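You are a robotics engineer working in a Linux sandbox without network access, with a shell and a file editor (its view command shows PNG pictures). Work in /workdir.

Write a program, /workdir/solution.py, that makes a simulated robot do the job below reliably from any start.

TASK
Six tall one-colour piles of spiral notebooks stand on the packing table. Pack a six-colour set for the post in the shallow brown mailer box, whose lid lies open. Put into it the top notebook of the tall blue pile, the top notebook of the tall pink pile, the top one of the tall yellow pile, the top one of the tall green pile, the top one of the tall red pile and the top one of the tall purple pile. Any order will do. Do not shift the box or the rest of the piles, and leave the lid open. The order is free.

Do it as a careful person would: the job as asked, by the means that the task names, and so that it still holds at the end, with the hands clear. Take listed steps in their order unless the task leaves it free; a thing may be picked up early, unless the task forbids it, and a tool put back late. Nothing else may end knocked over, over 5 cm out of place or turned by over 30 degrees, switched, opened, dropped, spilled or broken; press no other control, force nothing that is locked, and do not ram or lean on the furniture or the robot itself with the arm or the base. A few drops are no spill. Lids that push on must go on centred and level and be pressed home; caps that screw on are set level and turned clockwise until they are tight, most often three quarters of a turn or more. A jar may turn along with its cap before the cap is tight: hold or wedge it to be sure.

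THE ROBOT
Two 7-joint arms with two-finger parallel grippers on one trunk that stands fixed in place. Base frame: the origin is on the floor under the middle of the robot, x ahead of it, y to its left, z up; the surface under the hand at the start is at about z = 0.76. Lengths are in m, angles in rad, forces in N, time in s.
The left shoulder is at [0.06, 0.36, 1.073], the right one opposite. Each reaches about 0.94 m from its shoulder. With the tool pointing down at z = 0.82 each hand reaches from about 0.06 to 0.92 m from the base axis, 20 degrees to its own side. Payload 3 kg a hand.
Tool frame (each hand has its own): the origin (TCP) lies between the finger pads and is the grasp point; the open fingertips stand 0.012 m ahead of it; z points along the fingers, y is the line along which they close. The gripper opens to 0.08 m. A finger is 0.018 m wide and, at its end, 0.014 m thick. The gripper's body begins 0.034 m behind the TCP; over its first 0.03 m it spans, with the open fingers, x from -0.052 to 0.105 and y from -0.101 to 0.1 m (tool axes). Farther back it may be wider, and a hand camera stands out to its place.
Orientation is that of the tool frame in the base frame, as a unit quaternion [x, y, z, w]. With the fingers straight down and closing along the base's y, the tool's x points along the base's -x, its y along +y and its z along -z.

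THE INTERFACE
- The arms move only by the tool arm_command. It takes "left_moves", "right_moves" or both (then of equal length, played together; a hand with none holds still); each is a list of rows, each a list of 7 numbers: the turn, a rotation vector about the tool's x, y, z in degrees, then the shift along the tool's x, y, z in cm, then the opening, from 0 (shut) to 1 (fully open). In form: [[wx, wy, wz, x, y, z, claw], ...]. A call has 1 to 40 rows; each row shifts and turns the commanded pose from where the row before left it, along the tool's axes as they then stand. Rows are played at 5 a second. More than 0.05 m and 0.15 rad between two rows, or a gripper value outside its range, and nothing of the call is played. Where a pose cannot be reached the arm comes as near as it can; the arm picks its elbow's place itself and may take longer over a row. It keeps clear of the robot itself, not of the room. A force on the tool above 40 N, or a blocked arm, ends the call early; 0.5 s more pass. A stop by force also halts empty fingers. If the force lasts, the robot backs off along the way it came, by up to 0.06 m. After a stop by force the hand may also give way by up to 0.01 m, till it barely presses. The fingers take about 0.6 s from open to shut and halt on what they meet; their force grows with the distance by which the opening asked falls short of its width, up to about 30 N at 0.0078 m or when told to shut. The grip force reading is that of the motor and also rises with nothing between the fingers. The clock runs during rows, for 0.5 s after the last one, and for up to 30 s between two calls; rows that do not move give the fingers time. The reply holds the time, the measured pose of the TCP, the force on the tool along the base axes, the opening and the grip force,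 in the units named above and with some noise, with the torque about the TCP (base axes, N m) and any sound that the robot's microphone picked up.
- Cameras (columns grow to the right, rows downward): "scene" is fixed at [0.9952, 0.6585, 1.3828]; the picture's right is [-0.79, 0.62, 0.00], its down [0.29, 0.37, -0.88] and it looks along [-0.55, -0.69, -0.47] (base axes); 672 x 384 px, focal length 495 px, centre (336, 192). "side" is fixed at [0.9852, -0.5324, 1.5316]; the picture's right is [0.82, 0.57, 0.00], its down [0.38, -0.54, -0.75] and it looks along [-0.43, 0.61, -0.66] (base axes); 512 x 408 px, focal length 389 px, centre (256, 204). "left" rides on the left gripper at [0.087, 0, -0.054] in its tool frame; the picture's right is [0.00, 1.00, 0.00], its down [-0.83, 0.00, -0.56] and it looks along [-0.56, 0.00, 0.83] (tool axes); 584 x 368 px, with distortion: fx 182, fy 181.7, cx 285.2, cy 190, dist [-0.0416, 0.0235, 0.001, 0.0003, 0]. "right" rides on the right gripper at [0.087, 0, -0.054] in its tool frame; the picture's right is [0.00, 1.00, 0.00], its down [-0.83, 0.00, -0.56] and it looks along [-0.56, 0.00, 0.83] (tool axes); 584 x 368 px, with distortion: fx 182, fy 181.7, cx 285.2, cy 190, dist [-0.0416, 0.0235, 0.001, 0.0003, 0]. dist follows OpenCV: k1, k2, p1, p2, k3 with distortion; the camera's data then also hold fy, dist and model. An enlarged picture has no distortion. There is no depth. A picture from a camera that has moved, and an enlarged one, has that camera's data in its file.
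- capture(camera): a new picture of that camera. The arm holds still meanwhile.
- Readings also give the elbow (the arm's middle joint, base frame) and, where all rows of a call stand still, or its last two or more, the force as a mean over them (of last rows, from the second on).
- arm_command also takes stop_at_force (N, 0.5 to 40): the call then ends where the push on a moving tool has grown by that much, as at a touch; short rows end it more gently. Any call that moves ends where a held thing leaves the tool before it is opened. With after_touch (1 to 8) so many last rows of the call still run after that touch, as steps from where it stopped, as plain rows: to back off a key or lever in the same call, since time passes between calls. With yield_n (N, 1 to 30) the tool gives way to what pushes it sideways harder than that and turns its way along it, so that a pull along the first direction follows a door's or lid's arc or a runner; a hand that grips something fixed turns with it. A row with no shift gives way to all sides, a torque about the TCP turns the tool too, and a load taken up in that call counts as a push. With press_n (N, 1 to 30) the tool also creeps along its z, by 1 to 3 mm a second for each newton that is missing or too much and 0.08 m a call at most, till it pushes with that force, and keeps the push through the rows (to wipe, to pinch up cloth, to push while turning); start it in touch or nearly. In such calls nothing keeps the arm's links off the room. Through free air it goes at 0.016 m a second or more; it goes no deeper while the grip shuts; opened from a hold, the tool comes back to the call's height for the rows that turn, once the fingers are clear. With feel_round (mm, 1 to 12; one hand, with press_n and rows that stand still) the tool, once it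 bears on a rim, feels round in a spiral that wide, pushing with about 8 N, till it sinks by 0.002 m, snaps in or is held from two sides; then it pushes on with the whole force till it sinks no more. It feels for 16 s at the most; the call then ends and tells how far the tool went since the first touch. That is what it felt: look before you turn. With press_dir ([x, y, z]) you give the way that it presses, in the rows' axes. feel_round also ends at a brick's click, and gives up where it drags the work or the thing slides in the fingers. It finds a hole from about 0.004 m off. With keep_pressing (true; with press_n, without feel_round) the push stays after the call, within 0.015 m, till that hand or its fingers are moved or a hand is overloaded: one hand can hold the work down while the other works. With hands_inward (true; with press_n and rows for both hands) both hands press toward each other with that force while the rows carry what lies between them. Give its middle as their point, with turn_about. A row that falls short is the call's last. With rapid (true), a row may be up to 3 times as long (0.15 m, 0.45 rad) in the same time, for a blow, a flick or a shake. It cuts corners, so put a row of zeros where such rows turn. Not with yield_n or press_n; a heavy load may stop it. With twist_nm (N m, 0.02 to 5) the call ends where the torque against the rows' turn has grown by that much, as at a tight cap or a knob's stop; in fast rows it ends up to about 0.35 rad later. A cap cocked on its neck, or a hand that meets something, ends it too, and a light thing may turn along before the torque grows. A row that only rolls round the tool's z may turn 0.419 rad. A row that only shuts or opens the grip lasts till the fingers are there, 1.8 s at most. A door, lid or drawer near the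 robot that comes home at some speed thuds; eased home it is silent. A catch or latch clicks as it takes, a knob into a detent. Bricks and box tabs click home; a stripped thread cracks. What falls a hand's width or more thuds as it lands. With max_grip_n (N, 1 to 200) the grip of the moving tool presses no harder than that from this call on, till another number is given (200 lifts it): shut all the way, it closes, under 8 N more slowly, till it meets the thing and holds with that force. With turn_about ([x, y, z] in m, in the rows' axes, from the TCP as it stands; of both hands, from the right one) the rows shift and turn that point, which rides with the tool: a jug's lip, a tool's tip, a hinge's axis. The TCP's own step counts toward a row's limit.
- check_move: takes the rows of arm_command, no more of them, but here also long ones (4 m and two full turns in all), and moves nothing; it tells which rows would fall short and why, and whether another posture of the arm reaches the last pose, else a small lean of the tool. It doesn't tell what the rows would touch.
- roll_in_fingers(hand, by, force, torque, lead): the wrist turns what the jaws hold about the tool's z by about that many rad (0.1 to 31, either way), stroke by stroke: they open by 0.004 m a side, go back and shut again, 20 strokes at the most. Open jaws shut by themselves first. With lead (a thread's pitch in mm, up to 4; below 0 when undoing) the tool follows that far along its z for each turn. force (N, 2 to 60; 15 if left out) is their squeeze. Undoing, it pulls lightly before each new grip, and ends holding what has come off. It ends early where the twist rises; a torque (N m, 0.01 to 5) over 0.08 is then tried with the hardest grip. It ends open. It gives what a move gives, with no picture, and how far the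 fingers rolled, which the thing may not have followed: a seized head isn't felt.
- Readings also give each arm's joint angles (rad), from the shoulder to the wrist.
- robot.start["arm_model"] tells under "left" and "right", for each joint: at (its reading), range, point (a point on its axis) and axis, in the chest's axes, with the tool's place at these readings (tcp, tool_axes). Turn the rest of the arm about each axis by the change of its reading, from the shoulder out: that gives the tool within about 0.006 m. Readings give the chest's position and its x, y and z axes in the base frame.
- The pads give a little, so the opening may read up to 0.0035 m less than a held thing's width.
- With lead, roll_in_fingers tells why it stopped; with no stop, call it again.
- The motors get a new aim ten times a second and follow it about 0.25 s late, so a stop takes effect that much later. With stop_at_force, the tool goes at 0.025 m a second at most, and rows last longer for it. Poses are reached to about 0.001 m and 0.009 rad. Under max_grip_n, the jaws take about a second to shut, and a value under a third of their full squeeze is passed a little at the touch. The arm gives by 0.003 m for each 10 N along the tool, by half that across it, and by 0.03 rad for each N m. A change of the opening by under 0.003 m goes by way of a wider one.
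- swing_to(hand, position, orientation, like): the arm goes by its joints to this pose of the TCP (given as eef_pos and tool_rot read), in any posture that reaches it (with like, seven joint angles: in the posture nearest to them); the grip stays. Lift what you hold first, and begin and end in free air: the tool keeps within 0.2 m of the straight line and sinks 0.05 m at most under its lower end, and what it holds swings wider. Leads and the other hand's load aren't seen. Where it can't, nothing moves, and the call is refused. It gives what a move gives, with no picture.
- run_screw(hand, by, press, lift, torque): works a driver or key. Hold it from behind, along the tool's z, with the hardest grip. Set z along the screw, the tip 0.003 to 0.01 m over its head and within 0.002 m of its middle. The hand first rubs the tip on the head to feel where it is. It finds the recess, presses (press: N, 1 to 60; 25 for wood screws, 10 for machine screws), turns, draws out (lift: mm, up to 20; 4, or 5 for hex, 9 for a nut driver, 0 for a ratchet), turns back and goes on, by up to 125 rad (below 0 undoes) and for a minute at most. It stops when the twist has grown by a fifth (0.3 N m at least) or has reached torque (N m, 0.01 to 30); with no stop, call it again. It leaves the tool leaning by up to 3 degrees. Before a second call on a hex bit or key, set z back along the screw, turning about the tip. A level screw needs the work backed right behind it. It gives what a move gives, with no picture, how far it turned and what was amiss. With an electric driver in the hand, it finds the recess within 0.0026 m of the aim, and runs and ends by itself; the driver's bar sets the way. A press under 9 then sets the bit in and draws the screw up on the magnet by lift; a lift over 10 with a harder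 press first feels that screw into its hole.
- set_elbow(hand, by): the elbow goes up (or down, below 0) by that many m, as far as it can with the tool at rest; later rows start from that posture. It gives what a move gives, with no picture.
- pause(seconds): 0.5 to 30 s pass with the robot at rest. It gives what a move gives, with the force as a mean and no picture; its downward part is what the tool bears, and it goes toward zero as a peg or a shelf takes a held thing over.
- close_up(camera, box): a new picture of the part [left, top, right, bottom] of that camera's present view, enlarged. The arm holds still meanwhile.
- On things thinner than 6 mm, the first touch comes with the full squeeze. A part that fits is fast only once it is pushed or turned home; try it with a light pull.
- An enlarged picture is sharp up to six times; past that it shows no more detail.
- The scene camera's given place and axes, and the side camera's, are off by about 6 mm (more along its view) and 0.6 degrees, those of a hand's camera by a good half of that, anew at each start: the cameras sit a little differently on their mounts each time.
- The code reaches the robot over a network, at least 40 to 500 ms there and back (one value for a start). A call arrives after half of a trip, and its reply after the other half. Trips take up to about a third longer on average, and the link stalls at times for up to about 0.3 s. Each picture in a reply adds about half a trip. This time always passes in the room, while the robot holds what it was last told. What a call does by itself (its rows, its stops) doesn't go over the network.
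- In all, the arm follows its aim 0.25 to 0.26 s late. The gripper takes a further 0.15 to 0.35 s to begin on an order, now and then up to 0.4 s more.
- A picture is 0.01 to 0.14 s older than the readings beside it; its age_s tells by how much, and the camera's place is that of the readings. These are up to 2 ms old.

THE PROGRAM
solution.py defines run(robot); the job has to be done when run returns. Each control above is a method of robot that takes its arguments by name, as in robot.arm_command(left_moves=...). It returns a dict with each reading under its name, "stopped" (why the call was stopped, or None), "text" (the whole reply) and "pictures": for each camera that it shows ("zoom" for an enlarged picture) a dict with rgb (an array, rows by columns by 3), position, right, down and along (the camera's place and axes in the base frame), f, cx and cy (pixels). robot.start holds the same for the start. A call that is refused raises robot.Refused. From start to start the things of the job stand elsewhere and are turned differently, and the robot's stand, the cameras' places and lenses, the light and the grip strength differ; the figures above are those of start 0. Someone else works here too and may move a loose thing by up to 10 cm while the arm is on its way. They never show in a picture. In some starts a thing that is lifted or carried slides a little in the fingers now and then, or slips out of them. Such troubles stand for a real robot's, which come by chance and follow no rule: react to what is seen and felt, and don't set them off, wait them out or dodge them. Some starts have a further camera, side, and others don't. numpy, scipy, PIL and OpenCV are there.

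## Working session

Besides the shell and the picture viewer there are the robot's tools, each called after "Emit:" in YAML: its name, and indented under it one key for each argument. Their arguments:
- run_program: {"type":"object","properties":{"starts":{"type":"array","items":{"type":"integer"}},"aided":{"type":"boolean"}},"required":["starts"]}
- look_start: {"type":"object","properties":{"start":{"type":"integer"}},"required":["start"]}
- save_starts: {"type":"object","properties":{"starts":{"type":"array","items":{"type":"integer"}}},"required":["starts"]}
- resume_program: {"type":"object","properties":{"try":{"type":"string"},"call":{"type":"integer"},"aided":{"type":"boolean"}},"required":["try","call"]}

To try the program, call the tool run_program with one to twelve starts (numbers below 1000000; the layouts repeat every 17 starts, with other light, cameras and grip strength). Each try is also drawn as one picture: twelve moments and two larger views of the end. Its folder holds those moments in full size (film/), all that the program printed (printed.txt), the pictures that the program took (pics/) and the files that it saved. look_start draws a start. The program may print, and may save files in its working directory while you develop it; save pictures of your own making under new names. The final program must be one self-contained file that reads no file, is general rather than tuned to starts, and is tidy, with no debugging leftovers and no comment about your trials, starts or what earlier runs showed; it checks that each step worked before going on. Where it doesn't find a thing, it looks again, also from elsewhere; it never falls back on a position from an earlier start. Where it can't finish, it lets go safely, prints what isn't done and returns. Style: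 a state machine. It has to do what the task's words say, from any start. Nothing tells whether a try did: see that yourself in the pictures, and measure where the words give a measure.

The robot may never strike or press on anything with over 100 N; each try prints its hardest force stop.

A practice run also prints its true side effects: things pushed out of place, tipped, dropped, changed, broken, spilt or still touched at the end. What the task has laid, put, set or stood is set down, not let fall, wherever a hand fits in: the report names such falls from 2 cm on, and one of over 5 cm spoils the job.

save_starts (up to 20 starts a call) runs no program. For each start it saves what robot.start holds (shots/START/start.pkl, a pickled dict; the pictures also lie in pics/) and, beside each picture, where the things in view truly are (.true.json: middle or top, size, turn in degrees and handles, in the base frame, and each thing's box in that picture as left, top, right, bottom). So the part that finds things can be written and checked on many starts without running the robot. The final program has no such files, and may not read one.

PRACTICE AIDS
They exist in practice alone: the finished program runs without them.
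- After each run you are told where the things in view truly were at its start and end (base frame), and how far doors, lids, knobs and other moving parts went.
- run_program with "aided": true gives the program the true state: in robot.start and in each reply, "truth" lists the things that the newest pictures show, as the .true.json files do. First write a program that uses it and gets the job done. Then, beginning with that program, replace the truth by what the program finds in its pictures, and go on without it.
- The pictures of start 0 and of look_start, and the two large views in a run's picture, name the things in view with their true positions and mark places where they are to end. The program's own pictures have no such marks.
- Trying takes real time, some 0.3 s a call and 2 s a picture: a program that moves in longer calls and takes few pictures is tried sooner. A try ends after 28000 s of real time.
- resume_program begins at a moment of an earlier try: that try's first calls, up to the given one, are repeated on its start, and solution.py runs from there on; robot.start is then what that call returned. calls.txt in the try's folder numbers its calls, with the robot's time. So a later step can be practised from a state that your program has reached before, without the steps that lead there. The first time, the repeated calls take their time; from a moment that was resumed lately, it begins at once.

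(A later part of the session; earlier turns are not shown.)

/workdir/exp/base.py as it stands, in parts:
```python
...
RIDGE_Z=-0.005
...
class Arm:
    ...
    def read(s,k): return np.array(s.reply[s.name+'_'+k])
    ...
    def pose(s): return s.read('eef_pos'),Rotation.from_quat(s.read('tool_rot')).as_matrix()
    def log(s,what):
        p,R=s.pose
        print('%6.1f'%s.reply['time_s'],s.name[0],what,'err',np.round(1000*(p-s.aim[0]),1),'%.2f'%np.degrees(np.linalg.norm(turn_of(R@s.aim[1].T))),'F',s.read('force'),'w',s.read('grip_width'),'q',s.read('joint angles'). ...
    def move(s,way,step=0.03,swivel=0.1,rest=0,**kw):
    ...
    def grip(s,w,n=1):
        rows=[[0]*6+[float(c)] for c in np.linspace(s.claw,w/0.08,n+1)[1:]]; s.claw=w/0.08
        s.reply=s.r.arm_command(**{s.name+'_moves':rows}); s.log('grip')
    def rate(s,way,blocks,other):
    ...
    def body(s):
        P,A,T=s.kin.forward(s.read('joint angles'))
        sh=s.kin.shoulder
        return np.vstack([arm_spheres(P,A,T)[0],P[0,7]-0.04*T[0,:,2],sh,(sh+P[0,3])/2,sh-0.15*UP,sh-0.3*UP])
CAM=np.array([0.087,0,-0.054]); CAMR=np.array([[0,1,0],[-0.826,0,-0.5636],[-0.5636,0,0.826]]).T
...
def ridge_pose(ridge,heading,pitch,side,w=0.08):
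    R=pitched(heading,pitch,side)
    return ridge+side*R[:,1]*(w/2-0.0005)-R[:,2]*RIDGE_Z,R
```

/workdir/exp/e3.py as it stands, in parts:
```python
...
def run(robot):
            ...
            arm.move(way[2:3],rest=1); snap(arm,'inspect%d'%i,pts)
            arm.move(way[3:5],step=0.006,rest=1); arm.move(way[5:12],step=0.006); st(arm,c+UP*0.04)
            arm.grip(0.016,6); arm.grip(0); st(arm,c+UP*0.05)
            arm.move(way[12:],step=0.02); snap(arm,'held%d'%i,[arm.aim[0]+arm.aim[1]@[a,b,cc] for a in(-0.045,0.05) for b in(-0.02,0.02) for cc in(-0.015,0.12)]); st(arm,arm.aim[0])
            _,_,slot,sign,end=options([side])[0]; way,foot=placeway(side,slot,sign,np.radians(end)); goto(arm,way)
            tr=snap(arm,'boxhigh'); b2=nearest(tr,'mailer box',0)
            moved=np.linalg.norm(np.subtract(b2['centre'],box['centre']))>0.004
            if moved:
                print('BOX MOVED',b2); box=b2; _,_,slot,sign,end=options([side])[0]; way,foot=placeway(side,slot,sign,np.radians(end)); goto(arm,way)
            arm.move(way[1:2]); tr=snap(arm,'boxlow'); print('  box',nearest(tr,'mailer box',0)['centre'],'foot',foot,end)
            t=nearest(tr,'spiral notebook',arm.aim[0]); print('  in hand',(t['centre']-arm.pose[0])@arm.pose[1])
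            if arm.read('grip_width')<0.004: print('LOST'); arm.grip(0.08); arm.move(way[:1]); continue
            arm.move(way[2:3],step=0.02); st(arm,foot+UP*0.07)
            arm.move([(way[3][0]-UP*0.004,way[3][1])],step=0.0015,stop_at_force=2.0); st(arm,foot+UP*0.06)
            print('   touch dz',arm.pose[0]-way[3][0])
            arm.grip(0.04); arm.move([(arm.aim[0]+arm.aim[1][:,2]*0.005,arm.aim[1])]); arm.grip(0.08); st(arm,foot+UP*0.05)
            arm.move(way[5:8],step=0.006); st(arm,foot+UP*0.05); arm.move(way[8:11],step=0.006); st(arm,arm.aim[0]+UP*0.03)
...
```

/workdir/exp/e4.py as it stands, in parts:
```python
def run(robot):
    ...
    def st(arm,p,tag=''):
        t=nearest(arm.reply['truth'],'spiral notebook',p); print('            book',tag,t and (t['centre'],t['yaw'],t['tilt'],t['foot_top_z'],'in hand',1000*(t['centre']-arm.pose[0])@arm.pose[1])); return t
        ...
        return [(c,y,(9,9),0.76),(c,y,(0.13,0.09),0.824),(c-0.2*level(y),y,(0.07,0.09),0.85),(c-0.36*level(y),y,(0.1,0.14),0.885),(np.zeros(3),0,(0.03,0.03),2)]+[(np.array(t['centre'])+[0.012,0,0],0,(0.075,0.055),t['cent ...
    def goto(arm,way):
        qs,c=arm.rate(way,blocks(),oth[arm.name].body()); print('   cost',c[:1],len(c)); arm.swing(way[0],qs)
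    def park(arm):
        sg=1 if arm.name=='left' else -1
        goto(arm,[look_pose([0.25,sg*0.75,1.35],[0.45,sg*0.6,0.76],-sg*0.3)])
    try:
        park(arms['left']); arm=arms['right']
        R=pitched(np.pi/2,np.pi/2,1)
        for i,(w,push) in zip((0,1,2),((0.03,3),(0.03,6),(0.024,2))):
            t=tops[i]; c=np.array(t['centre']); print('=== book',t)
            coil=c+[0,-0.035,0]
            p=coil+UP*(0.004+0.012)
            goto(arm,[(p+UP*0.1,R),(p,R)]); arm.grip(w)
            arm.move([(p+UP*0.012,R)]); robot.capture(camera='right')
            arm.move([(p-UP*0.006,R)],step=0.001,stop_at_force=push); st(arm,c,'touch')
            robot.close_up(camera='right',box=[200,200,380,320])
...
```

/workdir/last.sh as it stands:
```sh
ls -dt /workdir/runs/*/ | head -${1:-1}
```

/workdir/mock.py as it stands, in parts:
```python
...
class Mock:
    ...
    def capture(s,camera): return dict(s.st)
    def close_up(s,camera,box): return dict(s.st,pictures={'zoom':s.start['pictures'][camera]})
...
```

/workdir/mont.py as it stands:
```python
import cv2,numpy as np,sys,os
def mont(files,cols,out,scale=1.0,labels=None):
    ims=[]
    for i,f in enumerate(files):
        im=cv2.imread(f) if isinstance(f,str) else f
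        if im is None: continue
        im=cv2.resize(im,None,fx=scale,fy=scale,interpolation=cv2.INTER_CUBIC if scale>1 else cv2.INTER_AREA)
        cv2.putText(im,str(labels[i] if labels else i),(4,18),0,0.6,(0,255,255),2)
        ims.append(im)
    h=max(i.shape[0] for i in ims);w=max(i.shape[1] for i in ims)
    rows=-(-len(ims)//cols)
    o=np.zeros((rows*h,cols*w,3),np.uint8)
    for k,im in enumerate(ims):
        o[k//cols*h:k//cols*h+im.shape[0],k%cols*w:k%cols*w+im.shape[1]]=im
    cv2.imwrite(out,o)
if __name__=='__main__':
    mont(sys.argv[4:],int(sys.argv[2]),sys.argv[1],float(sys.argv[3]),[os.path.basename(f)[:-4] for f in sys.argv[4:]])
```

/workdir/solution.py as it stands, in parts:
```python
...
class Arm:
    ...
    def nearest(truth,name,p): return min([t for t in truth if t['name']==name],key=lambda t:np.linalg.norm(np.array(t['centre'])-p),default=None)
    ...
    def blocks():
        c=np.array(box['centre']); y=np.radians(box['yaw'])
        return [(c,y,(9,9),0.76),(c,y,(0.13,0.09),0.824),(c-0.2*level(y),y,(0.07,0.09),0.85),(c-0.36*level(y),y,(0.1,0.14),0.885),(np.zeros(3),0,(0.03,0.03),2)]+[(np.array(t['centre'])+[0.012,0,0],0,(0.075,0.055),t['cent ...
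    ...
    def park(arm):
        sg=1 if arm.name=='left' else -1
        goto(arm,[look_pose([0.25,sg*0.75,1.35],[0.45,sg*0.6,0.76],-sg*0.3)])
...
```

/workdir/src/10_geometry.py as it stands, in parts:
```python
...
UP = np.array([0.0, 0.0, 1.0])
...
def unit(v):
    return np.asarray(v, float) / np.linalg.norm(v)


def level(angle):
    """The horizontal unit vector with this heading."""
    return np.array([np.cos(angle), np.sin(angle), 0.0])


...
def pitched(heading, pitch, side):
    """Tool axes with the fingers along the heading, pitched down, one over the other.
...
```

Emit:
run_program:
  starts: [2]
  aided: true

```text
start 2: the program ran to its end; ended at 71 s after 46 calls; force stops 0; side effects: none; picture: runs/007_start2/film.png
truly, at the start (base frame, m): spiral notebook middle [0.75, 0.302, 0.94], turned 90.0 degrees; mailer box middle [0.469, -0.205, 0.792], turned -67.0 degrees; spiral notebook middle [0.719, 0.172, 0.924], turned 90.0 degrees; spiral notebook middle [0.714, 0.062, 0.916], turned 90.0 degrees; spiral notebook middle [0.715, -0.275, 0.906], turned 90.0 degrees; spiral notebook middle [0.72, -0.172, 0.906], turned 90.0 degrees; spiral notebook middle [0.715, -0.058, 0.896], turned 90.0 degrees; far ear of the mailer box flap middle [0.405, 0.22, 0.877], turned to 0.0 degrees (shut 95.0, open 0.0); notebook cover middle [0.715, -0.27, 0.91], turned to -0.0 degrees (shut 0.0, open 185.0); notebook cover middle [0.719, 0.176, 0.928], turned to -0.0 degrees (shut 0.0, open 185.0); notebook cover middle [0.714, 0.067, 0.919], turned to -0.0 degrees (shut 0.0, open 185.0); notebook cover middle [0.741, -0.277, 0.9], turned to -0.0 degrees (shut 0.0, open 185.0); notebook cover middle [0.744, 0.174, 0.917],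 turned to -0.0 degrees (shut 0.0, open 185.0); notebook cover middle [0.72, -0.167, 0.91], turned to -0.0 degrees (shut 0.0, open 185.0); spiral notebook middle [0.743, 0.169, 0.913], turned 86.0 degrees; spiral notebook middle [0.742, -0.281, 0.895], turned 100.0 degrees
truly, at the end (base frame, m): spiral notebook middle [0.75, 0.302, 0.94], turned 90.0 degrees; mailer box middle [0.469, -0.205, 0.792], turned -67.0 degrees; spiral notebook middle [0.719, 0.172, 0.924], turned 90.0 degrees; spiral notebook middle [0.714, 0.062, 0.916], turned 90.0 degrees; spiral notebook middle [0.714, -0.263, 0.906], turned 93.0 degrees; spiral notebook middle [0.721, -0.174, 0.906], turned 89.0 degrees; spiral notebook middle [0.716, -0.057, 0.896], turned 91.0 degrees; notebook cover middle [0.716, -0.052, 0.9], turned to -0.0 degrees (shut 0.0, open 185.0); notebook cover middle [0.721, -0.169, 0.91], turned to -0.0 degrees (shut 0.0, open 185.0); notebook cover middle [0.734, -0.05, 0.891], turned to -0.0 degrees (shut 0.0, open 185.0); spiral notebook middle [0.734, -0.045, 0.888], turned -89.0 degrees; notebook cover middle [0.738, -0.058, 0.882], turned to -0.0 degrees (shut 0.0, open 185.0); notebook cover middle [0.744, -0.164, 0.9], turned to -0.0 degrees (shut 0.0, open 185.0); spiral notebook middle [0.738, -0.062, 0.878], turned 92.0 degrees; notebook cover middle [0.741, -0.157, 0.891], turned to -0.0 degrees (shut 0.0, open 185.0); spiral notebook middle [0.741, -0.152, 0.887], turned -85.0 degrees
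truly, parts that move: far ear of the mailer box flap turns from 95 (shut) to 0 (open) degrees: 0 at the start, 0 to 0 on the way, 0 at the end; notebook cover turns from 0 (shut) to 185 (open) degrees: -0 at the start, -0 to -0 on the way, -0 at the end; notebook cover turns from 0 (shut) to 185 (open) degrees: -0 at the start, -0 to -0 on the way, -0 at the end; notebook cover turns from 0 (shut) to 185 (open) degrees: -0 at the start, -0 to -0 on the way, -0 at the end; notebook cover turns from 0 (shut) to 185 (open) degrees: -0 at the start, -0 to -0 on the way, -0 at the end; notebook cover turns from 0 (shut) to 185 (open) degrees: -0 at the start, -0 to -0 on the way, -0 at the end; notebook cover turns from 0 (shut) to 185 (open) degrees: -0 at the start, -0 to -0 on the way, -0 at the end; notebook cover turns from 0 (shut) to 185 (open) degrees: -0 at the start, -0 to -0 on the way, -0 at the end
```

```bash
cd /workdir && d=$(sh last.sh); cut -c1-230 $d/printed.txt | sed 's/ q \[[^]]*\]//'; ls $d/pics | grep png; python3 mont.py v/a.png 3 1 $d/pics/*zoom*.png
```

```text
{'name': 'mailer box', 'centre': [0.469, -0.205, 0.792], 'size': [0.26, 0.18, 0.064], 'yaw': -67.0, 'tilt': 0, 'foot_top_z': [0.76, 0.824]}
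   cost [1.796] 45
   3.0 l swing dq 0.03 err [ 0.1  0.3 -0.1] 0.16 F [-0.7 -0.2  0.2] w 0.0798  
=== book {'name': 'spiral notebook', 'centre': [0.715, -0.275, 0.906], 'size': [0.082, 0.125, 0.012], 'yaw': 90.0, 'tilt': 1, 'foot_top_z': [0.899, 0.913]}
   cost [1.917] 38
   5.0 r swing dq 0.00 err [ 0.   0.1 -0.2] 0.11 F [ 0.1 -0.6 -0.3] w 0.08  
   6.3 r grip err [-0.1  0.2 -0.3] 0.11 F [ 0.3  0.4 -1.5] w 0.0304  
   7.5 r move err [-0.2 -0.1  0.3] 0.11 F [-1.2  0.4 -0.6] w 0.0304  
  11.1 r move err [ 0.1 -0.2  6.3] 0.11 F [0.  0.7 1.4] w 0.0304 stopped in row 15 (right hand): the force on the tool changed by as much as was asked; the commanded pose now lies on t
            book touch ([0.715, -0.276, 0.906], 90.0, 1, [0.898, 0.913], 'in hand', array([ 0.1  , 34.167, 16.368]))
  12.4 r grip err [0.1 0.2 1. ] 0.11 F [-0.1  0.3  2.2] w 0.0  
  13.3 r move err [0.1 0.2 1. ] 0.11 F [-0.4 -1.1  2.3] w 0.0  
            book shut ([0.715, -0.275, 0.905], 90.0, 2, [0.897, 0.913], 'in hand', array([ 0.2, 35. , 18.3]))
  15.8 r move err [0.3 0.3 0.2] 0.00 F [ 0.   0.7 -0.4] w 0.0  
            book lifted ([0.715, -0.274, 0.906], 90.0, 1, [0.899, 0.913], 'in hand', array([ 0.4, 35.9, 31.5]))
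  20.4 r move err [0.3 0.4 0.2] 0.00 F [-0.2  0.2  0.2] w 0.0  
            book lifted ([0.715, -0.274, 0.906], 90.0, 1, [0.899, 0.913], 'in hand', array([ 0.4, 35.8, 31.5]))
  22.7 r move err [0.3 0.  1.7] 0.00 F [ 0.3 -0.8  0.3] w 0.0 stopped in row 8 (right hand): the force on the tool changed by as much as was asked; the commanded pose now lies on the r
  23.9 r grip err [-0.1 -0.1  0.1] 0.11 F [ 1.5  0.1 -0.1] w 0.0299  
  25.3 r move err [-0.3 -0.2 -1.4] 0.11 F [ 0.2  0.5 -0.5] w 0.0299  
            book down ([0.714, -0.263, 0.906], 93.0, 1, [0.899, 0.912], 'in hand', array([  0.7  ,  46.971, 114.694]))
=== book {'name': 'spiral notebook', 'centre': [0.72, -0.172, 0.906], 'size': [0.082, 0.125, 0.012], 'yaw': 90.0, 'tilt': 1, 'foot_top_z': [0.899, 0.913]}
   cost [1.791] 42
  27.1 r swing dq 0.04 err [ 0.2 -1.   0.5] 0.11 F [ 0.   0.2 -0.1] w 0.0299  
  28.6 r grip err [-0.2  0.2 -0.2] 0.00 F [ 0.2  0.3 -0.7] w 0.0299  
  29.7 r move err [-0.2  1.5  0.9] 0.00 F [-0.6  0.4  0.3] w 0.0299  
  33.8 r move err [0.3 0.2 6.3] 0.11 F [-0.2 -0.2  3.1] w 0.0299 stopped in row 17 (right hand): the force on the tool changed by as much as was asked; the commanded pose now lies on t
            book touch ([0.72, -0.172, 0.906], 90.0, 0, [0.899, 0.912], 'in hand', array([ 0.3  , 34.767, 16.37 ]))
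  35.0 r grip err [ 0.  -0.1  0.2] 0.00 F [ 0.1 -1.   3.1] w 0.0  
  35.9 r move err [ 0.  -0.1  0.2] 0.00 F [ 0.  -0.8  3.2] w 0.0  
            book shut ([0.72, -0.173, 0.909], 90.0, 7, [0.897, 0.92], 'in hand', array([ 0.3  , 33.873, 13.568]))
  38.4 r move err [-0.4  1.  -1.1] 0.11 F [-0.5  0.1 -0.2] w 0.0  
            book lifted ([0.72, -0.172, 0.906], 89.0, 1, [0.899, 0.913], 'in hand', array([-0.1  , 33.74 , 30.268]))
  43.0 r move err [-0.4  1.  -1. ] 0.11 F [ 0.2  0.  -0.2] w 0.0  
            book lifted ([0.72, -0.172, 0.906], 89.0, 1, [0.899, 0.913], 'in hand', array([-0.1  , 33.739, 30.368]))
  45.3 r move err [ 0.2 -0.4  2.4] 0.16 F [-0.2  0.6  0.4] w 0.0 stopped in row 8 (right hand): the force on the tool changed by as much as was asked; the commanded pose now lies on th
  46.5 r grip err [-0.2  0.9  0. ] 0.11 F [-0.7 -0.1 -0.5] w 0.0299  
  47.8 r move err [-1.4  1.   1.2] 0.23 F [-0.3 -0.1 -0.4] w 0.0299  
            book down ([0.721, -0.174, 0.906], 89.0, 1, [0.899, 0.913], 'in hand', array([ -2.869,  32.   , 117.189]))
=== book {'name': 'spiral notebook', 'centre': [0.715, -0.058, 0.896], 'size': [0.082, 0.125, 0.012], 'yaw': 90.0, 'tilt': 2, 'foot_top_z': [0.889, 0.903]}
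   cost [1.972] 37
  49.6 r swing dq 0.00 err [ 0.9 -0.8 -0.7] 0.11 F [0.4 0.1 0.1] w 0.0299  
  51.6 r grip err [0.6 0.2 0.4] 0.11 F [ 0.4 -0.5 -0.3] w 0.0241  
  52.9 r move err [-1.7 -0.7 -1.4] 0.11 F [ 0.3  0.5 -0.9] w 0.0241  
  56.6 r move err [-0.1 -0.1  6. ] 0.16 F [-0.3  1.7  1.6] w 0.0241 stopped in row 15 (right hand): the force on the tool changed by as much as was asked; the commanded pose now lies o
            book touch ([0.715, -0.058, 0.896], 90.0, 2, [0.888, 0.903], 'in hand', array([-0.03 , 35.068, 16.07 ]))
  58.0 r grip err [ 0.1 -0.1  0.3] 0.11 F [-0.7 -0.3  2.5] w 0.0001  
  59.0 r move err [ 0.1 -0.1  0.3] 0.11 F [ 0.7 -1.1  2.4] w 0.0001  
            book shut ([0.715, -0.06, 0.895], 90.0, 2, [0.887, 0.904], 'in hand', array([ 0.101, 33.165, 17.366]))
  61.4 r move err [-0.3 -0.5 -1.3] 0.16 F [-0.4 -0.5  0.1] w 0.0001  
            book lifted ([0.715, -0.059, 0.896], 90.0, 2, [0.889, 0.903], 'in hand', array([-0.331, 34.541, 29.769]))
  66.1 r move err [-0.3 -0.5 -1.3] 0.16 F [ 0.2  0.  -0.2] w 0.0001  
            book lifted ([0.715, -0.059, 0.896], 90.0, 2, [0.889, 0.903], 'in hand', array([-0.331, 34.541, 29.769]))
  68.4 r move err [-0.4 -0.2  1.2] 0.16 F [ 0.1 -1.2  1.1] w 0.0001 stopped in row 8 (right hand): the force on the tool changed by as much as was asked; the commanded pose now lies on
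  69.8 r grip err [ 1.   0.4 -0.2] 0.00 F [ 0.   0.6 -0.6] w 0.0302  
  71.1 r move err [1.2 0.8 0.2] 0.43 F [ 1.1 -0.6 -0.7] w 0.0302  
            book down ([0.716, -0.057, 0.896], 91.0, 2, [0.889, 0.903], 'in hand', array([  0.29 ,  35.898, 115.986]))
                                                                                                                                                                                                                                      
000_left.png
000_right.png
000_scene.png
000_side.png
006_right.png
008_zoom.png
012_zoom.png
014_zoom.png
024_right.png
027_zoom.png
030_zoom.png
032_zoom.png
042_right.png
045_zoom.png
048_zoom.png
050_zoom.png
```

View /workdir/v/a.png

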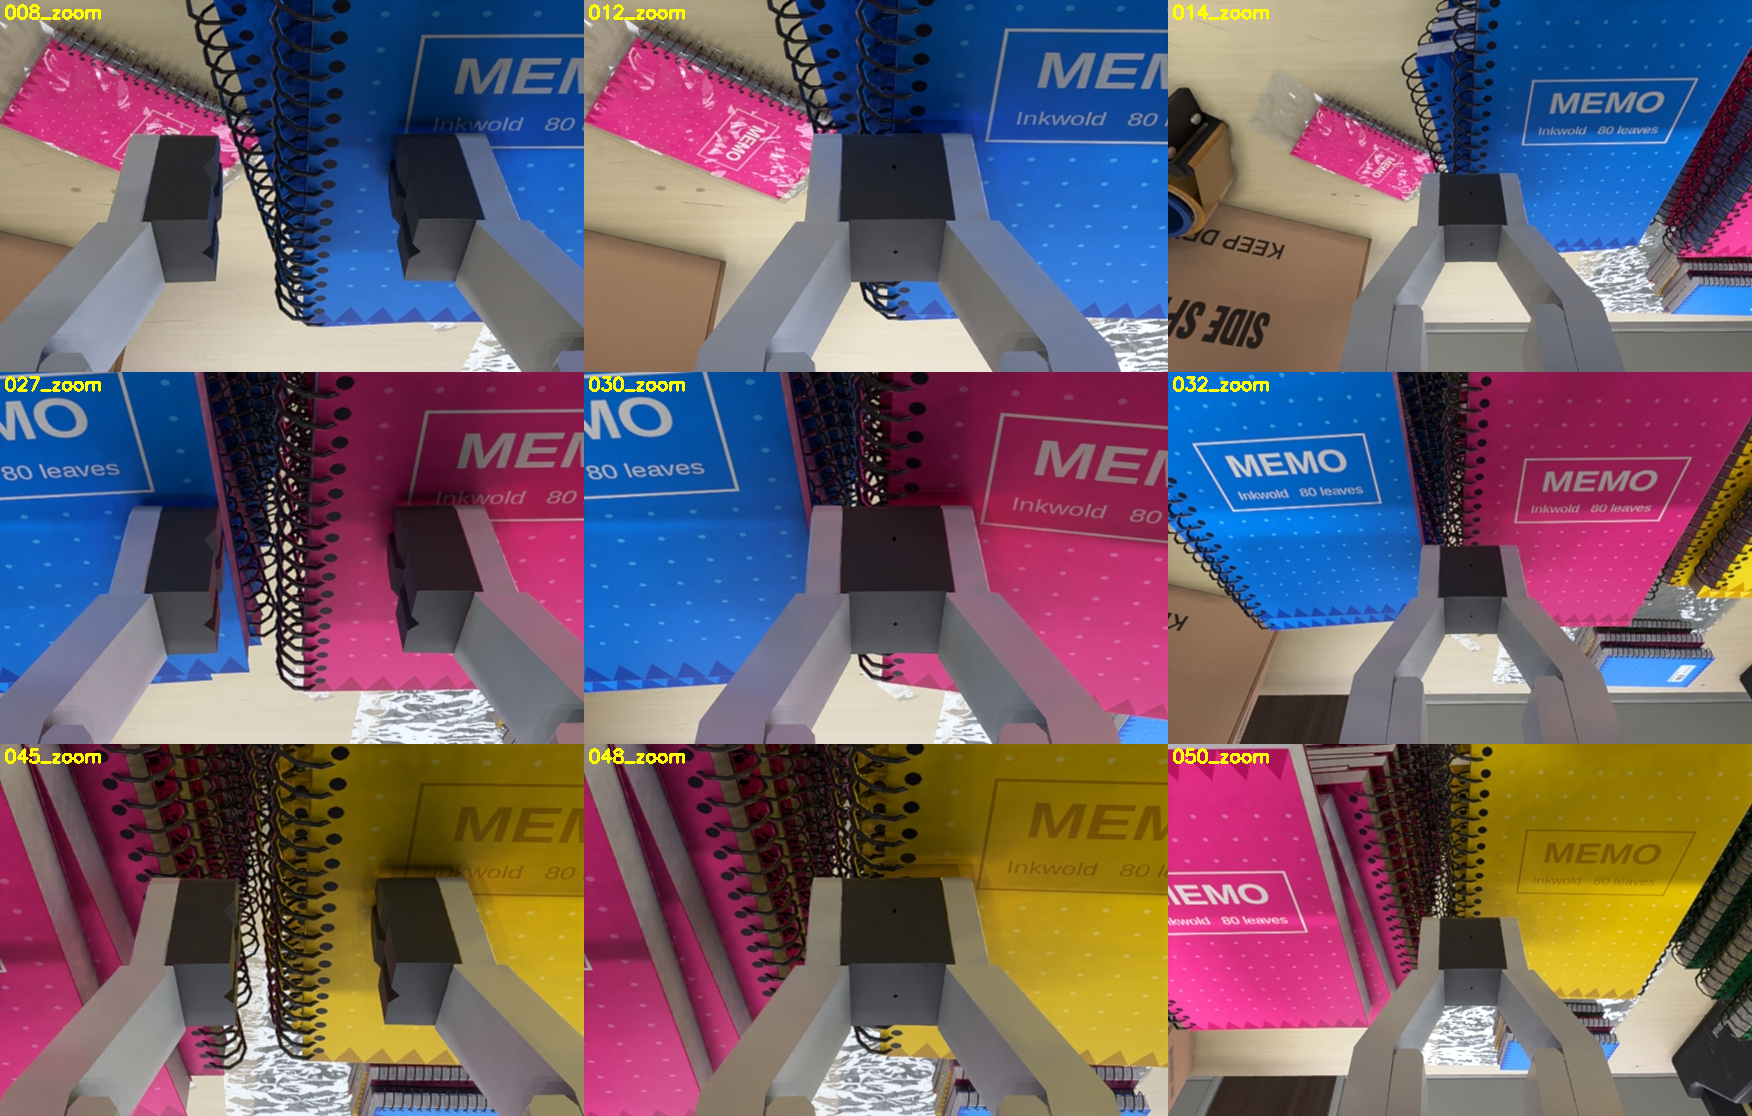

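```bash
cd /workdir && python3 - <<'E'
s=open('exp/e4.py').read()
a=s.index("        R=pitched(np.pi/2")
b=s.index("    finally")
open('exp/head.py','w').write(s[:s.index("    try:")])
s=s[:a]+'''        for i,(w,push,tilt) in zip((0,1,2),((0.02,3,15),(0.018,2,20),(0.018,2,35))):
            R=pitched(np.pi/2,np.radians(90-tilt),1)
            t=tops[i]; c=np.array(t['centre']); print('=== book',t)
            coil=c+[0,-0.035,0]
            p=coil+[0,0.009,0.004]-R[:,2]*0.012-R[:,1]*w/2
            goto(arm,[(p+UP*0.1,R),(p,R)]); arm.grip(w)
            arm.move([(p+UP*0.008,R)])
            arm.move([(p-UP*0.006,R)],step=0.001,stop_at_force=push); st(arm,c,'touch')
            robot.close_up(camera='right',box=[230,215,350,295])
            arm.move([(arm.aim[0]+R[:,1]*(w-0.011)/2*[0,0,1]-UP*0.0005,R)])
            arm.grip(0); arm.move([],rest=2); st(arm,c,'shut')
            robot.close_up(camera='right',box=[230,215,350,295])
            arm.move([(arm.aim[0]+UP*0.015,R)],step=0.004,rest=5); st(arm,c+UP*0.015,'lifted')
            robot.close_up(camera='right',box=[150,150,430,350])
            arm.move([],rest=20); st(arm,c+UP*0.015,'lifted')
            arm.move([(arm.aim[0]-UP*0.013,R)],step=0.002,stop_at_force=2); arm.grip(0.02); arm.move([(p+UP*0.1,R)]); st(arm,c,'down')
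'''+s[b:]
open('exp/e4.py','w').write(s)
E
cat src/10_geometry.py exp/base.py exp/e4.py > solution.py
cat > pr.sh <<'E'
d=${1:-$(sh last.sh)}; sed 's/ q \[[^]]*\]//; s/stopped in row.*changed by.*/TOUCH/' $d/printed.txt | cut -c1-${2:-170}
E
```

```text
(no output)
```

Emit:
run_program:
  starts: [2]
  aided: true

```text
start 2: the program ran to its end; ended at 64 s after 46 calls; force stops 0; side effects: none; picture: runs/008_start2/film.png
truly, at the start (base frame, m): spiral notebook middle [0.75, 0.302, 0.94], turned 90.0 degrees; mailer box middle [0.469, -0.205, 0.792], turned -67.0 degrees; spiral notebook middle [0.719, 0.172, 0.924], turned 90.0 degrees; spiral notebook middle [0.714, 0.062, 0.916], turned 90.0 degrees; spiral notebook middle [0.715, -0.275, 0.906], turned 90.0 degrees; spiral notebook middle [0.72, -0.172, 0.906], turned 90.0 degrees; spiral notebook middle [0.715, -0.058, 0.896], turned 90.0 degrees; far ear of the mailer box flap middle [0.405, 0.22, 0.877], turned to 0.0 degrees (shut 95.0, open 0.0); notebook cover middle [0.715, -0.27, 0.91], turned to -0.0 degrees (shut 0.0, open 185.0); notebook cover middle [0.719, 0.176, 0.928], turned to -0.0 degrees (shut 0.0, open 185.0); notebook cover middle [0.714, 0.067, 0.919], turned to -0.0 degrees (shut 0.0, open 185.0); notebook cover middle [0.741, -0.277, 0.9], turned to -0.0 degrees (shut 0.0, open 185.0); notebook cover middle [0.744, 0.174, 0.917], turned to -0.0 degrees (shut 0.0, open 185.0); notebook cover middle [0.72, -0.167, 0.91], turned to -0.0 degrees (shut 0.0, open 185.0); spiral notebook middle [0.743, 0.169, 0.913], turned 86.0 degrees; spiral notebook middle [0.742, -0.281, 0.895], turned 100.0 degrees
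truly, at the end (base frame, m): spiral notebook middle [0.75, 0.302, 0.94], turned 90.0 degrees; mailer box middle [0.469, -0.205, 0.792], turned -67.0 degrees; spiral notebook middle [0.719, 0.172, 0.924], turned 90.0 degrees; spiral notebook middle [0.714, 0.062, 0.916], turned 90.0 degrees; spiral notebook middle [0.714, -0.272, 0.905], turned 91.0 degrees; spiral notebook middle [0.723, -0.171, 0.906], turned 90.0 degrees; spiral notebook middle [0.715, -0.058, 0.896], turned 90.0 degrees; notebook cover middle [0.715, -0.054, 0.9], turned to -0.0 degrees (shut 0.0, open 185.0); notebook cover middle [0.723, -0.166, 0.91], turned to -0.0 degrees (shut 0.0, open 185.0); notebook cover middle [0.734, -0.051, 0.891], turned to -0.0 degrees (shut 0.0, open 185.0); notebook cover middle [0.747, -0.164, 0.9], turned to -0.0 degrees (shut 0.0, open 185.0); notebook cover middle [0.744, -0.156, 0.891], turned to -0.0 degrees (shut 0.0, open 185.0); spiral notebook middle [0.744, -0.151, 0.888], turned -85.0 degrees; notebook cover middle [0.737, -0.058, 0.882], turned to -0.0 degrees (shut 0.0, open 185.0); spiral notebook middle [0.734, -0.046, 0.888], turned -89.0 degrees; spiral notebook middle [0.737, -0.062, 0.878], turned 92.0 degrees
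truly, parts that move: far ear of the mailer box flap turns from 95 (shut) to 0 (open) degrees: 0 at the start, 0 to 0 on the way, 0 at the end; notebook cover turns from 0 (shut) to 185 (open) degrees: -0 at the start, -0 to -0 on the way, -0 at the end; notebook cover turns from 0 (shut) to 185 (open) degrees: -0 at the start, -0 to -0 on the way, -0 at the end; notebook cover turns from 0 (shut) to 185 (open) degrees: -0 at the start, -0 to -0 on the way, -0 at the end; notebook cover turns from 0 (shut) to 185 (open) degrees: -0 at the start, -0 to -0 on the way, -0 at the end; notebook cover turns from 0 (shut) to 185 (open) degrees: -0 at the start, -0 to -0 on the way, -0 at the end; notebook cover turns from 0 (shut) to 185 (open) degrees: -0 at the start, -0 to -0 on the way, -0 at the end; notebook cover turns from 0 (shut) to 185 (open) degrees: -0 at the start, -0 to -0 on the way, -0 at the end
```

```bash
cd /workdir && d=$(sh last.sh); sh pr.sh | grep -v "swing\|cost"; python3 mont.py v/a.png 3 0.7 $d/pics/*zoom*.png
```

```text
{'name': 'mailer box', 'centre': [0.469, -0.205, 0.792], 'size': [0.26, 0.18, 0.064], 'yaw': -67.0, 'tilt': 0, 'foot_top_z': [0.76, 0.824]}
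=== book {'name': 'spiral notebook', 'centre': [0.715, -0.275, 0.906], 'size': [0.082, 0.125, 0.012], 'yaw': 90.0, 'tilt': 1, 'foot_top_z': [0.899, 0.913]}
   6.2 r grip err [ 0.  -0.1 -0. ] 0.26 F [0.5 0.6 0.2] w 0.0198  
   7.6 r move err [-0.7  0.2  0.9] 0.37 F [-0.2 -0.2  1.4] w 0.0198  
  10.6 r move err [ 0.2 -0.8  5.6] 0.24 F [-1.  -0.4  2.1] w 0.0199 TOUCH
            book touch ([0.715, -0.276, 0.905], 90.0, 2, [0.897, 0.914], 'in hand', array([ 0.054, 33.793, 23.087]))
  11.4 r move err [-0.1  0.  -0.3] 0.24 F [0. 0. 2.] w 0.0199  
  12.4 r grip err [0.3 0.3 1.4] 0.26 F [-0.1 -0.2  3. ] w 0.0  
  13.3 r move err [0.2 0.2 1.5] 0.24 F [ 0.1 -0.2  4. ] w 0.0  
            book shut ([0.713, -0.274, 0.904], 93.0, 2, [0.896, 0.912], 'in hand', array([ 2.551, 34.637, 26.719]))
  15.8 r move err [-0.1  0.5 -1. ] 0.24 F [-0.4 -0.3  0.5] w 0.0  
            book lifted ([0.713, -0.272, 0.905], 93.0, 0, [0.899, 0.912], 'in hand', array([ 2.252, 33.292, 38.266]))
  20.4 r move err [-0.1  0.5 -1. ] 0.24 F [-0.2 -0.5 -0.3] w 0.0  
            book lifted ([0.713, -0.272, 0.905], 93.0, 0, [0.899, 0.912], 'in hand', array([ 2.252, 33.292, 38.266]))
  22.7 r move err [-0.5 -0.1  0.6] 0.24 F [-0.3 -0.8  1.9] w 0.0 TOUCH
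  23.8 r grip err [-0.1  0.  -0.2] 0.00 F [-0.3  0.5  0.8] w 0.02  
  25.2 r move err [2.6 0.5 0.3] 0.24 F [ 0.1  0.1 -0.4] w 0.02  
            book down ([0.713, -0.268, 0.906], 92.0, 0, [0.899, 0.912], 'in hand', array([  4.721,  14.558, 121.144]))
=== book {'name': 'spiral notebook', 'centre': [0.72, -0.172, 0.906], 'size': [0.082, 0.125, 0.012], 'yaw': 90.0, 'tilt': 1, 'foot_top_z': [0.899, 0.913]}
  27.8 r grip err [0.2 0.1 0.1] 0.18 F [-0.2  0.  -0.8] w 0.0181  
  29.2 r move err [-1.3  0.7  1. ] 0.17 F [-0.4  0.8  1.2] w 0.0181  
  31.0 r move err [ 0.1 -0.2 11.7] 0.18 F [-0.7  0.2  1.5] w 0.0179 TOUCH
            book touch ([0.72, -0.172, 0.906], 90.0, 1, [0.899, 0.913], 'in hand', array([ 0.078, 30.379, 30.05 ]))
  31.8 r move err [ 0.  -0.1 -0.5] 0.18 F [-0.5  0.2  1.3] w 0.0179  
  33.0 r grip err [ 0.  -0.2 -0.4] 0.43 F [-0.6  0.1  0.1] w 0.0  
  33.9 r move err [ 0.  -0.3 -0.3] 0.43 F [0.3 0.3 0.9] w 0.0  
            book shut ([0.72, -0.17, 0.906], 90.0, 1, [0.899, 0.913], 'in hand', array([-0.025, 32.147, 31.476]))
  36.4 r move err [ 0.  -0.1 -0.4] 0.43 F [-0.7 -0.1  0.3] w 0.0  
            book lifted ([0.72, -0.17, 0.906], 90.0, 1, [0.899, 0.914], 'in hand', array([-0.049, 26.767, 45.372]))
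  41.0 r move err [ 0.  -0.1 -0.4] 0.43 F [-0.3 -0.2  0.3] w 0.0  
            book lifted ([0.72, -0.17, 0.906], 90.0, 1, [0.899, 0.914], 'in hand', array([-0.049, 26.767, 45.372]))
  43.0 r move err [-0.3  0.8  0.2] 0.43 F [0.5 0.6 0.2] w 0.0  
  44.1 r grip err [ 0.  -0.1  0.2] 0.18 F [-0.3 -0.3  0.1] w 0.0197  
  45.5 r move err [-1.3 -0.8 -0.8] 0.18 F [ 1.2  0.3 -0.2] w 0.0197  
            book down ([0.72, -0.17, 0.906], 90.0, 1, [0.899, 0.914], 'in hand', array([ -1.109,   0.959, 118.842]))
=== book {'name': 'spiral notebook', 'centre': [0.715, -0.058, 0.896], 'size': [0.082, 0.125, 0.012], 'yaw': 90.0, 'tilt': 2, 'foot_top_z': [0.889, 0.903]}
  48.5 r grip err [ 0.4 -0.  -0.2] 0.28 F [ 0.2 -0.1  0.5] w 0.0181  
  49.8 r move err [ 1.9 -2.3 11.3] 3.07 F [-0.6 -2.3 21.6] w 0.0181  
  50.8 r move err [ 2.  -3.4 26.6] 4.85 F [-0.1 -0.9  4.7] w 0.0181 TOUCH
            book touch ([0.715, -0.058, 0.896], 90.0, 2, [0.889, 0.903], 'in hand', array([ 2.922, 22.971, 47.286]))
  51.6 r move err [ 1.3 -0.7  4. ] 0.57 F [-1.1 -2.  13. ] w 0.0181  
  52.8 r grip err [ 1.3 -0.9  3.9] 0.51 F [ 0.5 -1.  11.1] w 0.0  
  53.8 r move err [ 1.3 -0.8  3.9] 0.51 F [-0.3 -1.4 10.8] w 0.0  
            book shut ([0.715, -0.058, 0.896], 90.0, 2, [0.889, 0.903], 'in hand', array([ 3.607, 16.749, 53.867]))
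  56.2 r move err [ 0.1  0.7 -2.4] 1.37 F [-0.7  0.5 -0.7] w 0.0  
            book lifted ([0.715, -0.058, 0.896], 90.0, 2, [0.889, 0.903], 'in hand', array([ 1.991,  8.894, 60.447]))
  60.9 r move err [ 0.1  0.7 -2.4] 1.37 F [0.2 0.4 0.4] w 0.0  
            book lifted ([0.715, -0.058, 0.896], 90.0, 2, [0.889, 0.903], 'in hand', array([ 1.991,  8.894, 60.447]))
  62.1 r move err [0.3 0.2 9. ] 1.22 F [0.5 0.  1.5] w 0.0 TOUCH
  63.2 r grip err [-0.3  0.7  0.1] 0.16 F [-1.1 -0.1  1.5] w 0.0202  
  64.4 r move err [ 0.1 -0.6 -0.1] 0.28 F [-0.3 -0.2  0.4] w 0.0202  
            book down ([0.715, -0.058, 0.896], 90.0, 2, [0.889, 0.903], 'in hand', array([  0.564, -29.113, 112.334]))
                                                                                                                                                                          
```

```bash
cd /workdir && cat > exp/e5.py <<'E'
    rec=[]
    def snap(arm,tag,pts=None):
        if pts is None: r=robot.capture(camera=arm.name); pic=r['pictures'][arm.name]
        else:
            p,R=arm.pose; d=(np.array(pts)-p-R@CAM)@R@CAMR; uv=d[:,:2]/d[:,2:]*182+[287,187]
            lo=np.clip(uv.min(0)-8,0,[560,340]); hi=np.clip(uv.max(0)+8,lo+20,[584,368])
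            r=robot.close_up(camera=arm.name,box=[int(v) for v in(*lo,*hi)]); pic=r['pictures']['zoom']
        rec.append((tag,arm.name,arm.pose,{k:v for k,v in pic.items()},r['truth'])); return r['truth']
    def state(arm,tag,h,wall):
        p,R=arm.pose; w=arm.read('grip_width'); n=R[:,1]*np.sign(R[:,1]@(h+UP)); ridge=p-n*(w/2-0.0005)+R[:,2]*RIDGE_Z
        t=nearest(arm.reply['truth'],'spiral notebook',ridge+h*0.03); b=nearest(arm.reply['truth'],'mailer box',0)
        if t is None: return
        a=np.radians(t['tilt']); ax=h*np.cos(a)-UP*np.sin(a); nn=h*np.sin(a)+UP*np.cos(a); c=np.array(t['centre'])
        print('      # %-8s tilt %2d  b %5.1f  off %5.1f foot %5.1f  F %s box %s'%(tag,t['tilt'],1000*(0.0625+(ridge-c)@ax),1000*((c-ridge)@nn-0.004),1000*(wall-(c+ax*0.0625-nn*0.004))@h,arm.read('force'),b and np.round(1000*(np.array(b['centre'])-box['centre'])[:2])))
    try:
        park(arms['left']); last='right'; heights={1:0,-1:0}
        order=[0,1,2,5,4,3]
        for n,i in enumerate(order):
            t=tops[i]; c=np.array(t['centre']); arm=arms['right' if i<3 else 'left']
            print('=== book',i,c)
            if last!=arm.name: park(arms[last])
            last=arm.name; hd=level(0); th=np.radians(48); tc=np.radians(CLOSE[n%3][0]); a0=np.radians(CLOSE[n%3][1])
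            far=c+hd*0.0625-UP*0.004+[0,0.003,0]; L=0.125-0.007
            def pickway(side):
                arc=lambda a,t=th:ridge_pose(far+L*(-hd*np.cos(a)+UP*np.sin(a)),0,t,side)
                p,R=arc(0); top,T=arc(a0,tc)
                return [(p-hd*0.08+UP*0.13,R),(p-hd*0.02+UP*0.07,R),(p-hd*0.035+UP*0.005,R),(p-hd*0.025-UP*0.005,R),(p-UP*0.005,R),arc(a0/3),(top,T),(top+UP*0.03,T),(top-hd*0.1+UP*0.15,R)]
            tp=np.radians(57)
            def placeway(side,slot,sign,end):
                c=np.array(box['centre']); y=np.radians(box['yaw']); head=y+sign*np.pi/2; h=level(head)
                foot=c+level(y)*slot*0.058+h*(0.087-0.014); foot[2]=0.763+heights[slot]
                def arc(a,pitch,w=0.08,L=0.118): return ridge_pose(foot+L*(-h*np.cos(a)+UP*np.sin(a)),head,pitch,side,w)
                p,R=arc(tp,tp,0.009,0.1125); p1=p-R[:,2]*0.03
                while True:
                    low=0.828-(0.029*np.sin(end)-0.055*np.cos(end)); a1=np.arcsin(max(low-foot[2],0.024)/0.118)
                    if end-a1<np.radians(69): break
                    end-=0.01
                hi=p1.copy(); hi[2]=1.13; v=hi-arm.kin.shoulder; v[2]=0; hi-=unit(v)*max(0,np.linalg.norm(v)-0.68)
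                way=[(hi,R),(p1+UP*0.07,R),(p1,R),(p,R)]+[arc(a,pp) for a,pp in zip(np.linspace(tp-np.radians(17.5),a1,7),np.linspace(tp,end,7))]
                e,E=way[-1]
                return way+[(e-h*0.018,E),(e-h*0.018+UP*0.06,E)],foot,h
            def options(sides):
                out=[]
                for side in sides:
                  for slot in (1,-1):
                    if heights[slot]>heights[-slot]: continue
                    for sign in (1,-1):
                        for end in (90,80,70,60):
                            way,foot,h=placeway(side,slot,sign,np.radians(end)); qs,cs=arm.rate(way,blocks(),oth[arm.name].body())
                            if len(cs): out.append((round(cs[0]+(90-end)*0.2,2),side,slot,sign,end))
                            if len(cs) and cs[0]<5: break
                return sorted(out)
            pc={sd:arm.rate(pickway(sd),blocks(),oth[arm.name].body())[1] for sd in(1,-1)}
            op=options([sd for sd in pc if len(pc[sd])]); print({k:v[:1] for k,v in pc.items()},[tuple(map(float,o)) for o in op[:5]])
            side=min(op,key=lambda o:o[0]+pc[o[1]][0])[1]
            way=pickway(side); goto(arm,way)
            arm.move(way[1:3],rest=1)
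            arm.move(way[3:5],step=0.006,rest=1); state(arm,'under',hd,far); arm.move(way[5:7],step=0.005,swivel=0.05); state(arm,'raised',hd,far)
            arm.grip(0.016,CLOSE[n%3][2]); state(arm,'half',hd,far); arm.grip(0); state(arm,'shut',hd,far)
            arm.move(way[7:],step=0.02); state(arm,'lifted',hd,far)
            if arm.read('grip_width')<0.004: print('LOST'); arm.grip(0.08); continue
            box=nearest(arm.reply['truth'],'mailer box',0) or box
            _,_,slot,sign,end=options([side])[0]; way,foot,h=placeway(side,slot,sign,np.radians(end)); goto(arm,way)
            tr=snap(arm,'boxhigh'); b2=nearest(tr,'mailer box',0)
            moved=np.linalg.norm(np.subtract(b2['centre'],box['centre']))>0.015; box=b2
            if moved:
                print('BOX MOVED',b2); _,_,slot,sign,end=options([side])[0]; way,foot,h=placeway(side,slot,sign,np.radians(end)); goto(arm,way)
            way,foot,h=placeway(side,slot,sign,np.radians(end)); wall=foot+h*0.014
            arm.move(way[1:3],step=0.02); state(arm,'above',h,wall)
            if arm.read('grip_width')<0.004: print('LOST'); arm.grip(0.08); arm.move(way[:1]); continue
            arm.move(way[3:4],step=0.0015,stop_at_force=2.0); state(arm,'touch',h,wall)
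            print('      # touch at',1000*(way[3][0]-arm.pose[0])@way[3][1][:,2],'end',end)
            arm.grip(0.018); state(arm,'loose',h,wall); arm.move(way[3:4],step=0.004); state(arm,'pushed',h,wall); arm.grip(0.08,5); state(arm,'open',h,wall)
            arm.move(way[5:8],step=0.006); state(arm,'low1',h,wall); arm.move(way[8:11],step=0.006); state(arm,'low2',h,wall)
            arm.move(way[11:12],step=0.002); state(arm,'out',h,wall)
            arm.move([way[12],way[1],way[0]]); state(arm,'away',h,wall)
    finally:
        pickle.dump(rec,open('rec.pkl','wb')); print(' '*3000)
CLOSE=[(30,13,6),(30,10,10),(35,16,1)]
E
cat src/10_geometry.py exp/base.py exp/head.py exp/e5.py > solution.py; OMP_NUM_THREADS=1 python3 mock.py 2 14 0 16 | grep "###\|FAIL\|Error\|^{1\|MOCK" | cut -c1-200
```

```text
#### layout 2
{1: array([7.585]), -1: array([2.965])} [(3.0, 1.0, -1.0, -1.0, 90.0), (3.0, 1.0, 1.0, -1.0, 90.0), (3.03, -1.0, 1.0, 1.0, 90.0), (3.05, -1.0, 1.0, -1.0, 90.0), (3.17, -1.0, -1.0, 1.0, 90.0)]
{1: array([5.176]), -1: array([2.8])} [(2.27, -1.0, 1.0, 1.0, 90.0), (2.54, -1.0, -1.0, 1.0, 90.0), (2.71, 1.0, 1.0, -1.0, 90.0), (3.02, 1.0, -1.0, -1.0, 90.0), (3.52, -1.0, 1.0, -1.0, 90.0)]
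{1: array([2.999]), -1: array([3.097])} [(2.27, -1.0, 1.0, 1.0, 90.0), (2.54, -1.0, -1.0, 1.0, 90.0), (2.71, 1.0, 1.0, -1.0, 90.0), (3.02, 1.0, -1.0, -1.0, 90.0), (3.52, -1.0, 1.0, -1.0, 90.0)]
{1: array([3.051]), -1: array([5.262])} [(2.76, -1.0, -1.0, -1.0, 90.0), (2.9, 1.0, -1.0, 1.0, 90.0), (3.04, -1.0, -1.0, 1.0, 90.0), (3.19, 1.0, -1.0, -1.0, 90.0), (3.44, 1.0, 1.0, 1.0, 90.0)]
{1: array([2.927]), -1: array([6.229])} [(2.27, 1.0, -1.0, 1.0, 90.0), (2.71, -1.0, -1.0, -1.0, 90.0), (2.85, 1.0, 1.0, 1.0, 90.0), (3.3, -1.0, -1.0, 1.0, 90.0), (3.45, -1.0, 1.0, -1.0, 90.0)]
{1: array([2.895]), -1: array([3.417])} [(2.27, 1.0, -1.0, 1.0, 90.0), (2.71, -1.0, -1.0, -1.0, 90.0), (2.85, 1.0, 1.0, 1.0, 90.0), (3.3, -1.0, -1.0, 1.0, 90.0), (3.45, -1.0, 1.0, -1.0, 90.0)]
#### secs 13
#### layout 14
{1: array([9.366]), -1: array([2.975])} [(3.71, 1.0, -1.0, -1.0, 90.0), (4.25, 1.0, 1.0, -1.0, 90.0), (5.95, -1.0, 1.0, -1.0, 90.0), (6.65, -1.0, -1.0, -1.0, 80.0), (6.75, -1.0, 1.0, -1.0, 80.0)]
{1: array([5.123]), -1: array([3.049])} [(3.9, 1.0, -1.0, -1.0, 90.0), (4.67, 1.0, 1.0, -1.0, 90.0), (5.4, -1.0, 1.0, -1.0, 90.0), (6.2, -1.0, 1.0, -1.0, 80.0), (6.59, -1.0, -1.0, -1.0, 80.0)]
{1: array([4.448]), -1: array([2.915])} [(3.9, 1.0, -1.0, -1.0, 90.0), (4.67, 1.0, 1.0, -1.0, 90.0), (5.4, -1.0, 1.0, -1.0, 90.0), (6.2, -1.0, 1.0, -1.0, 80.0), (6.59, -1.0, -1.0, -1.0, 80.0)]
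{1: array([3.032]), -1: array([5.371])} [(3.21, -1.0, -1.0, -1.0, 90.0), (3.6, 1.0, -1.0, -1.0, 90.0)]
{1: array([3.192]), -1: array([4.903])} [(2.65, 1.0, -1.0, -1.0, 90.0), (3.47, -1.0, -1.0, -1.0, 90.0)]
{1: array([3.13]), -1: array([3.162])} [(2.65, 1.0, -1.0, -1.0, 90.0), (3.47, -1.0, -1.0, -1.0, 90.0)]
#### secs 30
#### layout 0
{1: array([7.575]), -1: array([2.974])} [(2.84, 1.0, -1.0, 1.0, 90.0), (2.94, -1.0, 1.0, -1.0, 90.0), (2.95, 1.0, 1.0, 1.0, 90.0), (3.13, -1.0, -1.0, -1.0, 90.0), (3.38, -1.0, -1.0, 1.0, 90.0)]
{1: array([4.811]), -1: array([2.795])} [(2.6, -1.0, 1.0, -1.0, 90.0), (2.8, 1.0, -1.0, 1.0, 90.0), (2.95, 1.0, 1.0, 1.0, 90.0), (2.97, -1.0, -1.0, -1.0, 90.0), (3.67, -1.0, -1.0, 1.0, 90.0)]
{1: array([3.731]), -1: array([2.208])} [(2.31, -1.0, -1.0, -1.0, 90.0), (2.69, -1.0, 1.0, -1.0, 90.0), (2.79, 1.0, -1.0, 1.0, 90.0), (3.12, 1.0, 1.0, 1.0, 90.0), (3.73, 1.0, 1.0, -1.0, 90.0)]
{1: array([3.051]), -1: array([5.292])} [(3.28, -1.0, -1.0, 1.0, 90.0), (3.4, 1.0, -1.0, -1.0, 90.0), (3.42, -1.0, -1.0, -1.0, 90.0), (3.61, 1.0, -1.0, 1.0, 90.0), (3.95, 1.0, 1.0, 1.0, 90.0)]
{1: array([3.296]), -1: array([5.838])} [(2.73, -1.0, -1.0, -1.0, 90.0), (2.98, 1.0, 1.0, 1.0, 90.0), (3.72, -1.0, -1.0, 1.0, 90.0), (4.07, 1.0, -1.0, 1.0, 90.0), (4.13, 1.0, -1.0, -1.0, 90.0)]
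{1: array([2.817]), -1: array([3.424])} [(3.29, -1.0, -1.0, 1.0, 90.0), (3.37, 1.0, -1.0, -1.0, 90.0), (3.39, -1.0, -1.0, -1.0, 90.0), (3.99, 1.0, -1.0, 1.0, 90.0), (4.01, 1.0, 1.0, 1.0, 90.0)]
#### secs 15
#### layout 16
{1: array([3.365]), -1: array([3.185])} [(2.35, -1.0, 1.0, -1.0, 90.0), (2.36, 1.0, 1.0, 1.0, 90.0), (2.65, -1.0, -1.0, -1.0, 90.0), (2.8, 1.0, -1.0, 1.0, 90.0), (3.05, 1.0, 1.0, -1.0, 90.0)]
{1: array([3.641]), -1: array([2.88])} [(2.15, -1.0, 1.0, -1.0, 90.0), (2.48, 1.0, 1.0, 1.0, 90.0), (2.5, -1.0, -1.0, -1.0, 90.0), (2.72, 1.0, -1.0, 1.0, 90.0), (3.07, 1.0, -1.0, -1.0, 90.0)]
{1: array([3.958]), -1: array([3.207])} [(2.14, -1.0, 1.0, -1.0, 90.0), (2.5, 1.0, 1.0, 1.0, 90.0), (2.57, -1.0, -1.0, -1.0, 90.0), (2.82, 1.0, -1.0, 1.0, 90.0), (3.06, 1.0, 1.0, -1.0, 90.0)]
{1: array([3.137]), -1: array([3.592])} [(3.28, 1.0, -1.0, -1.0, 90.0), (3.41, -1.0, -1.0, -1.0, 90.0), (5.72, 1.0, 1.0, -1.0, 80.0), (5.78, -1.0, 1.0, -1.0, 80.0)]
{1: array([2.95]), -1: array([3.964])} [(2.62, 1.0, -1.0, -1.0, 90.0), (3.55, -1.0, -1.0, -1.0, 90.0), (5.11, 1.0, 1.0, -1.0, 80.0), (5.92, -1.0, 1.0, -1.0, 80.0)]
{1: array([3.002]), -1: array([4.077])} [(2.63, 1.0, -1.0, -1.0, 90.0), (3.57, -1.0, -1.0, -1.0, 90.0), (5.12, 1.0, 1.0, -1.0, 80.0), (5.94, -1.0, 1.0, -1.0, 80.0)]
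#### secs 13
```

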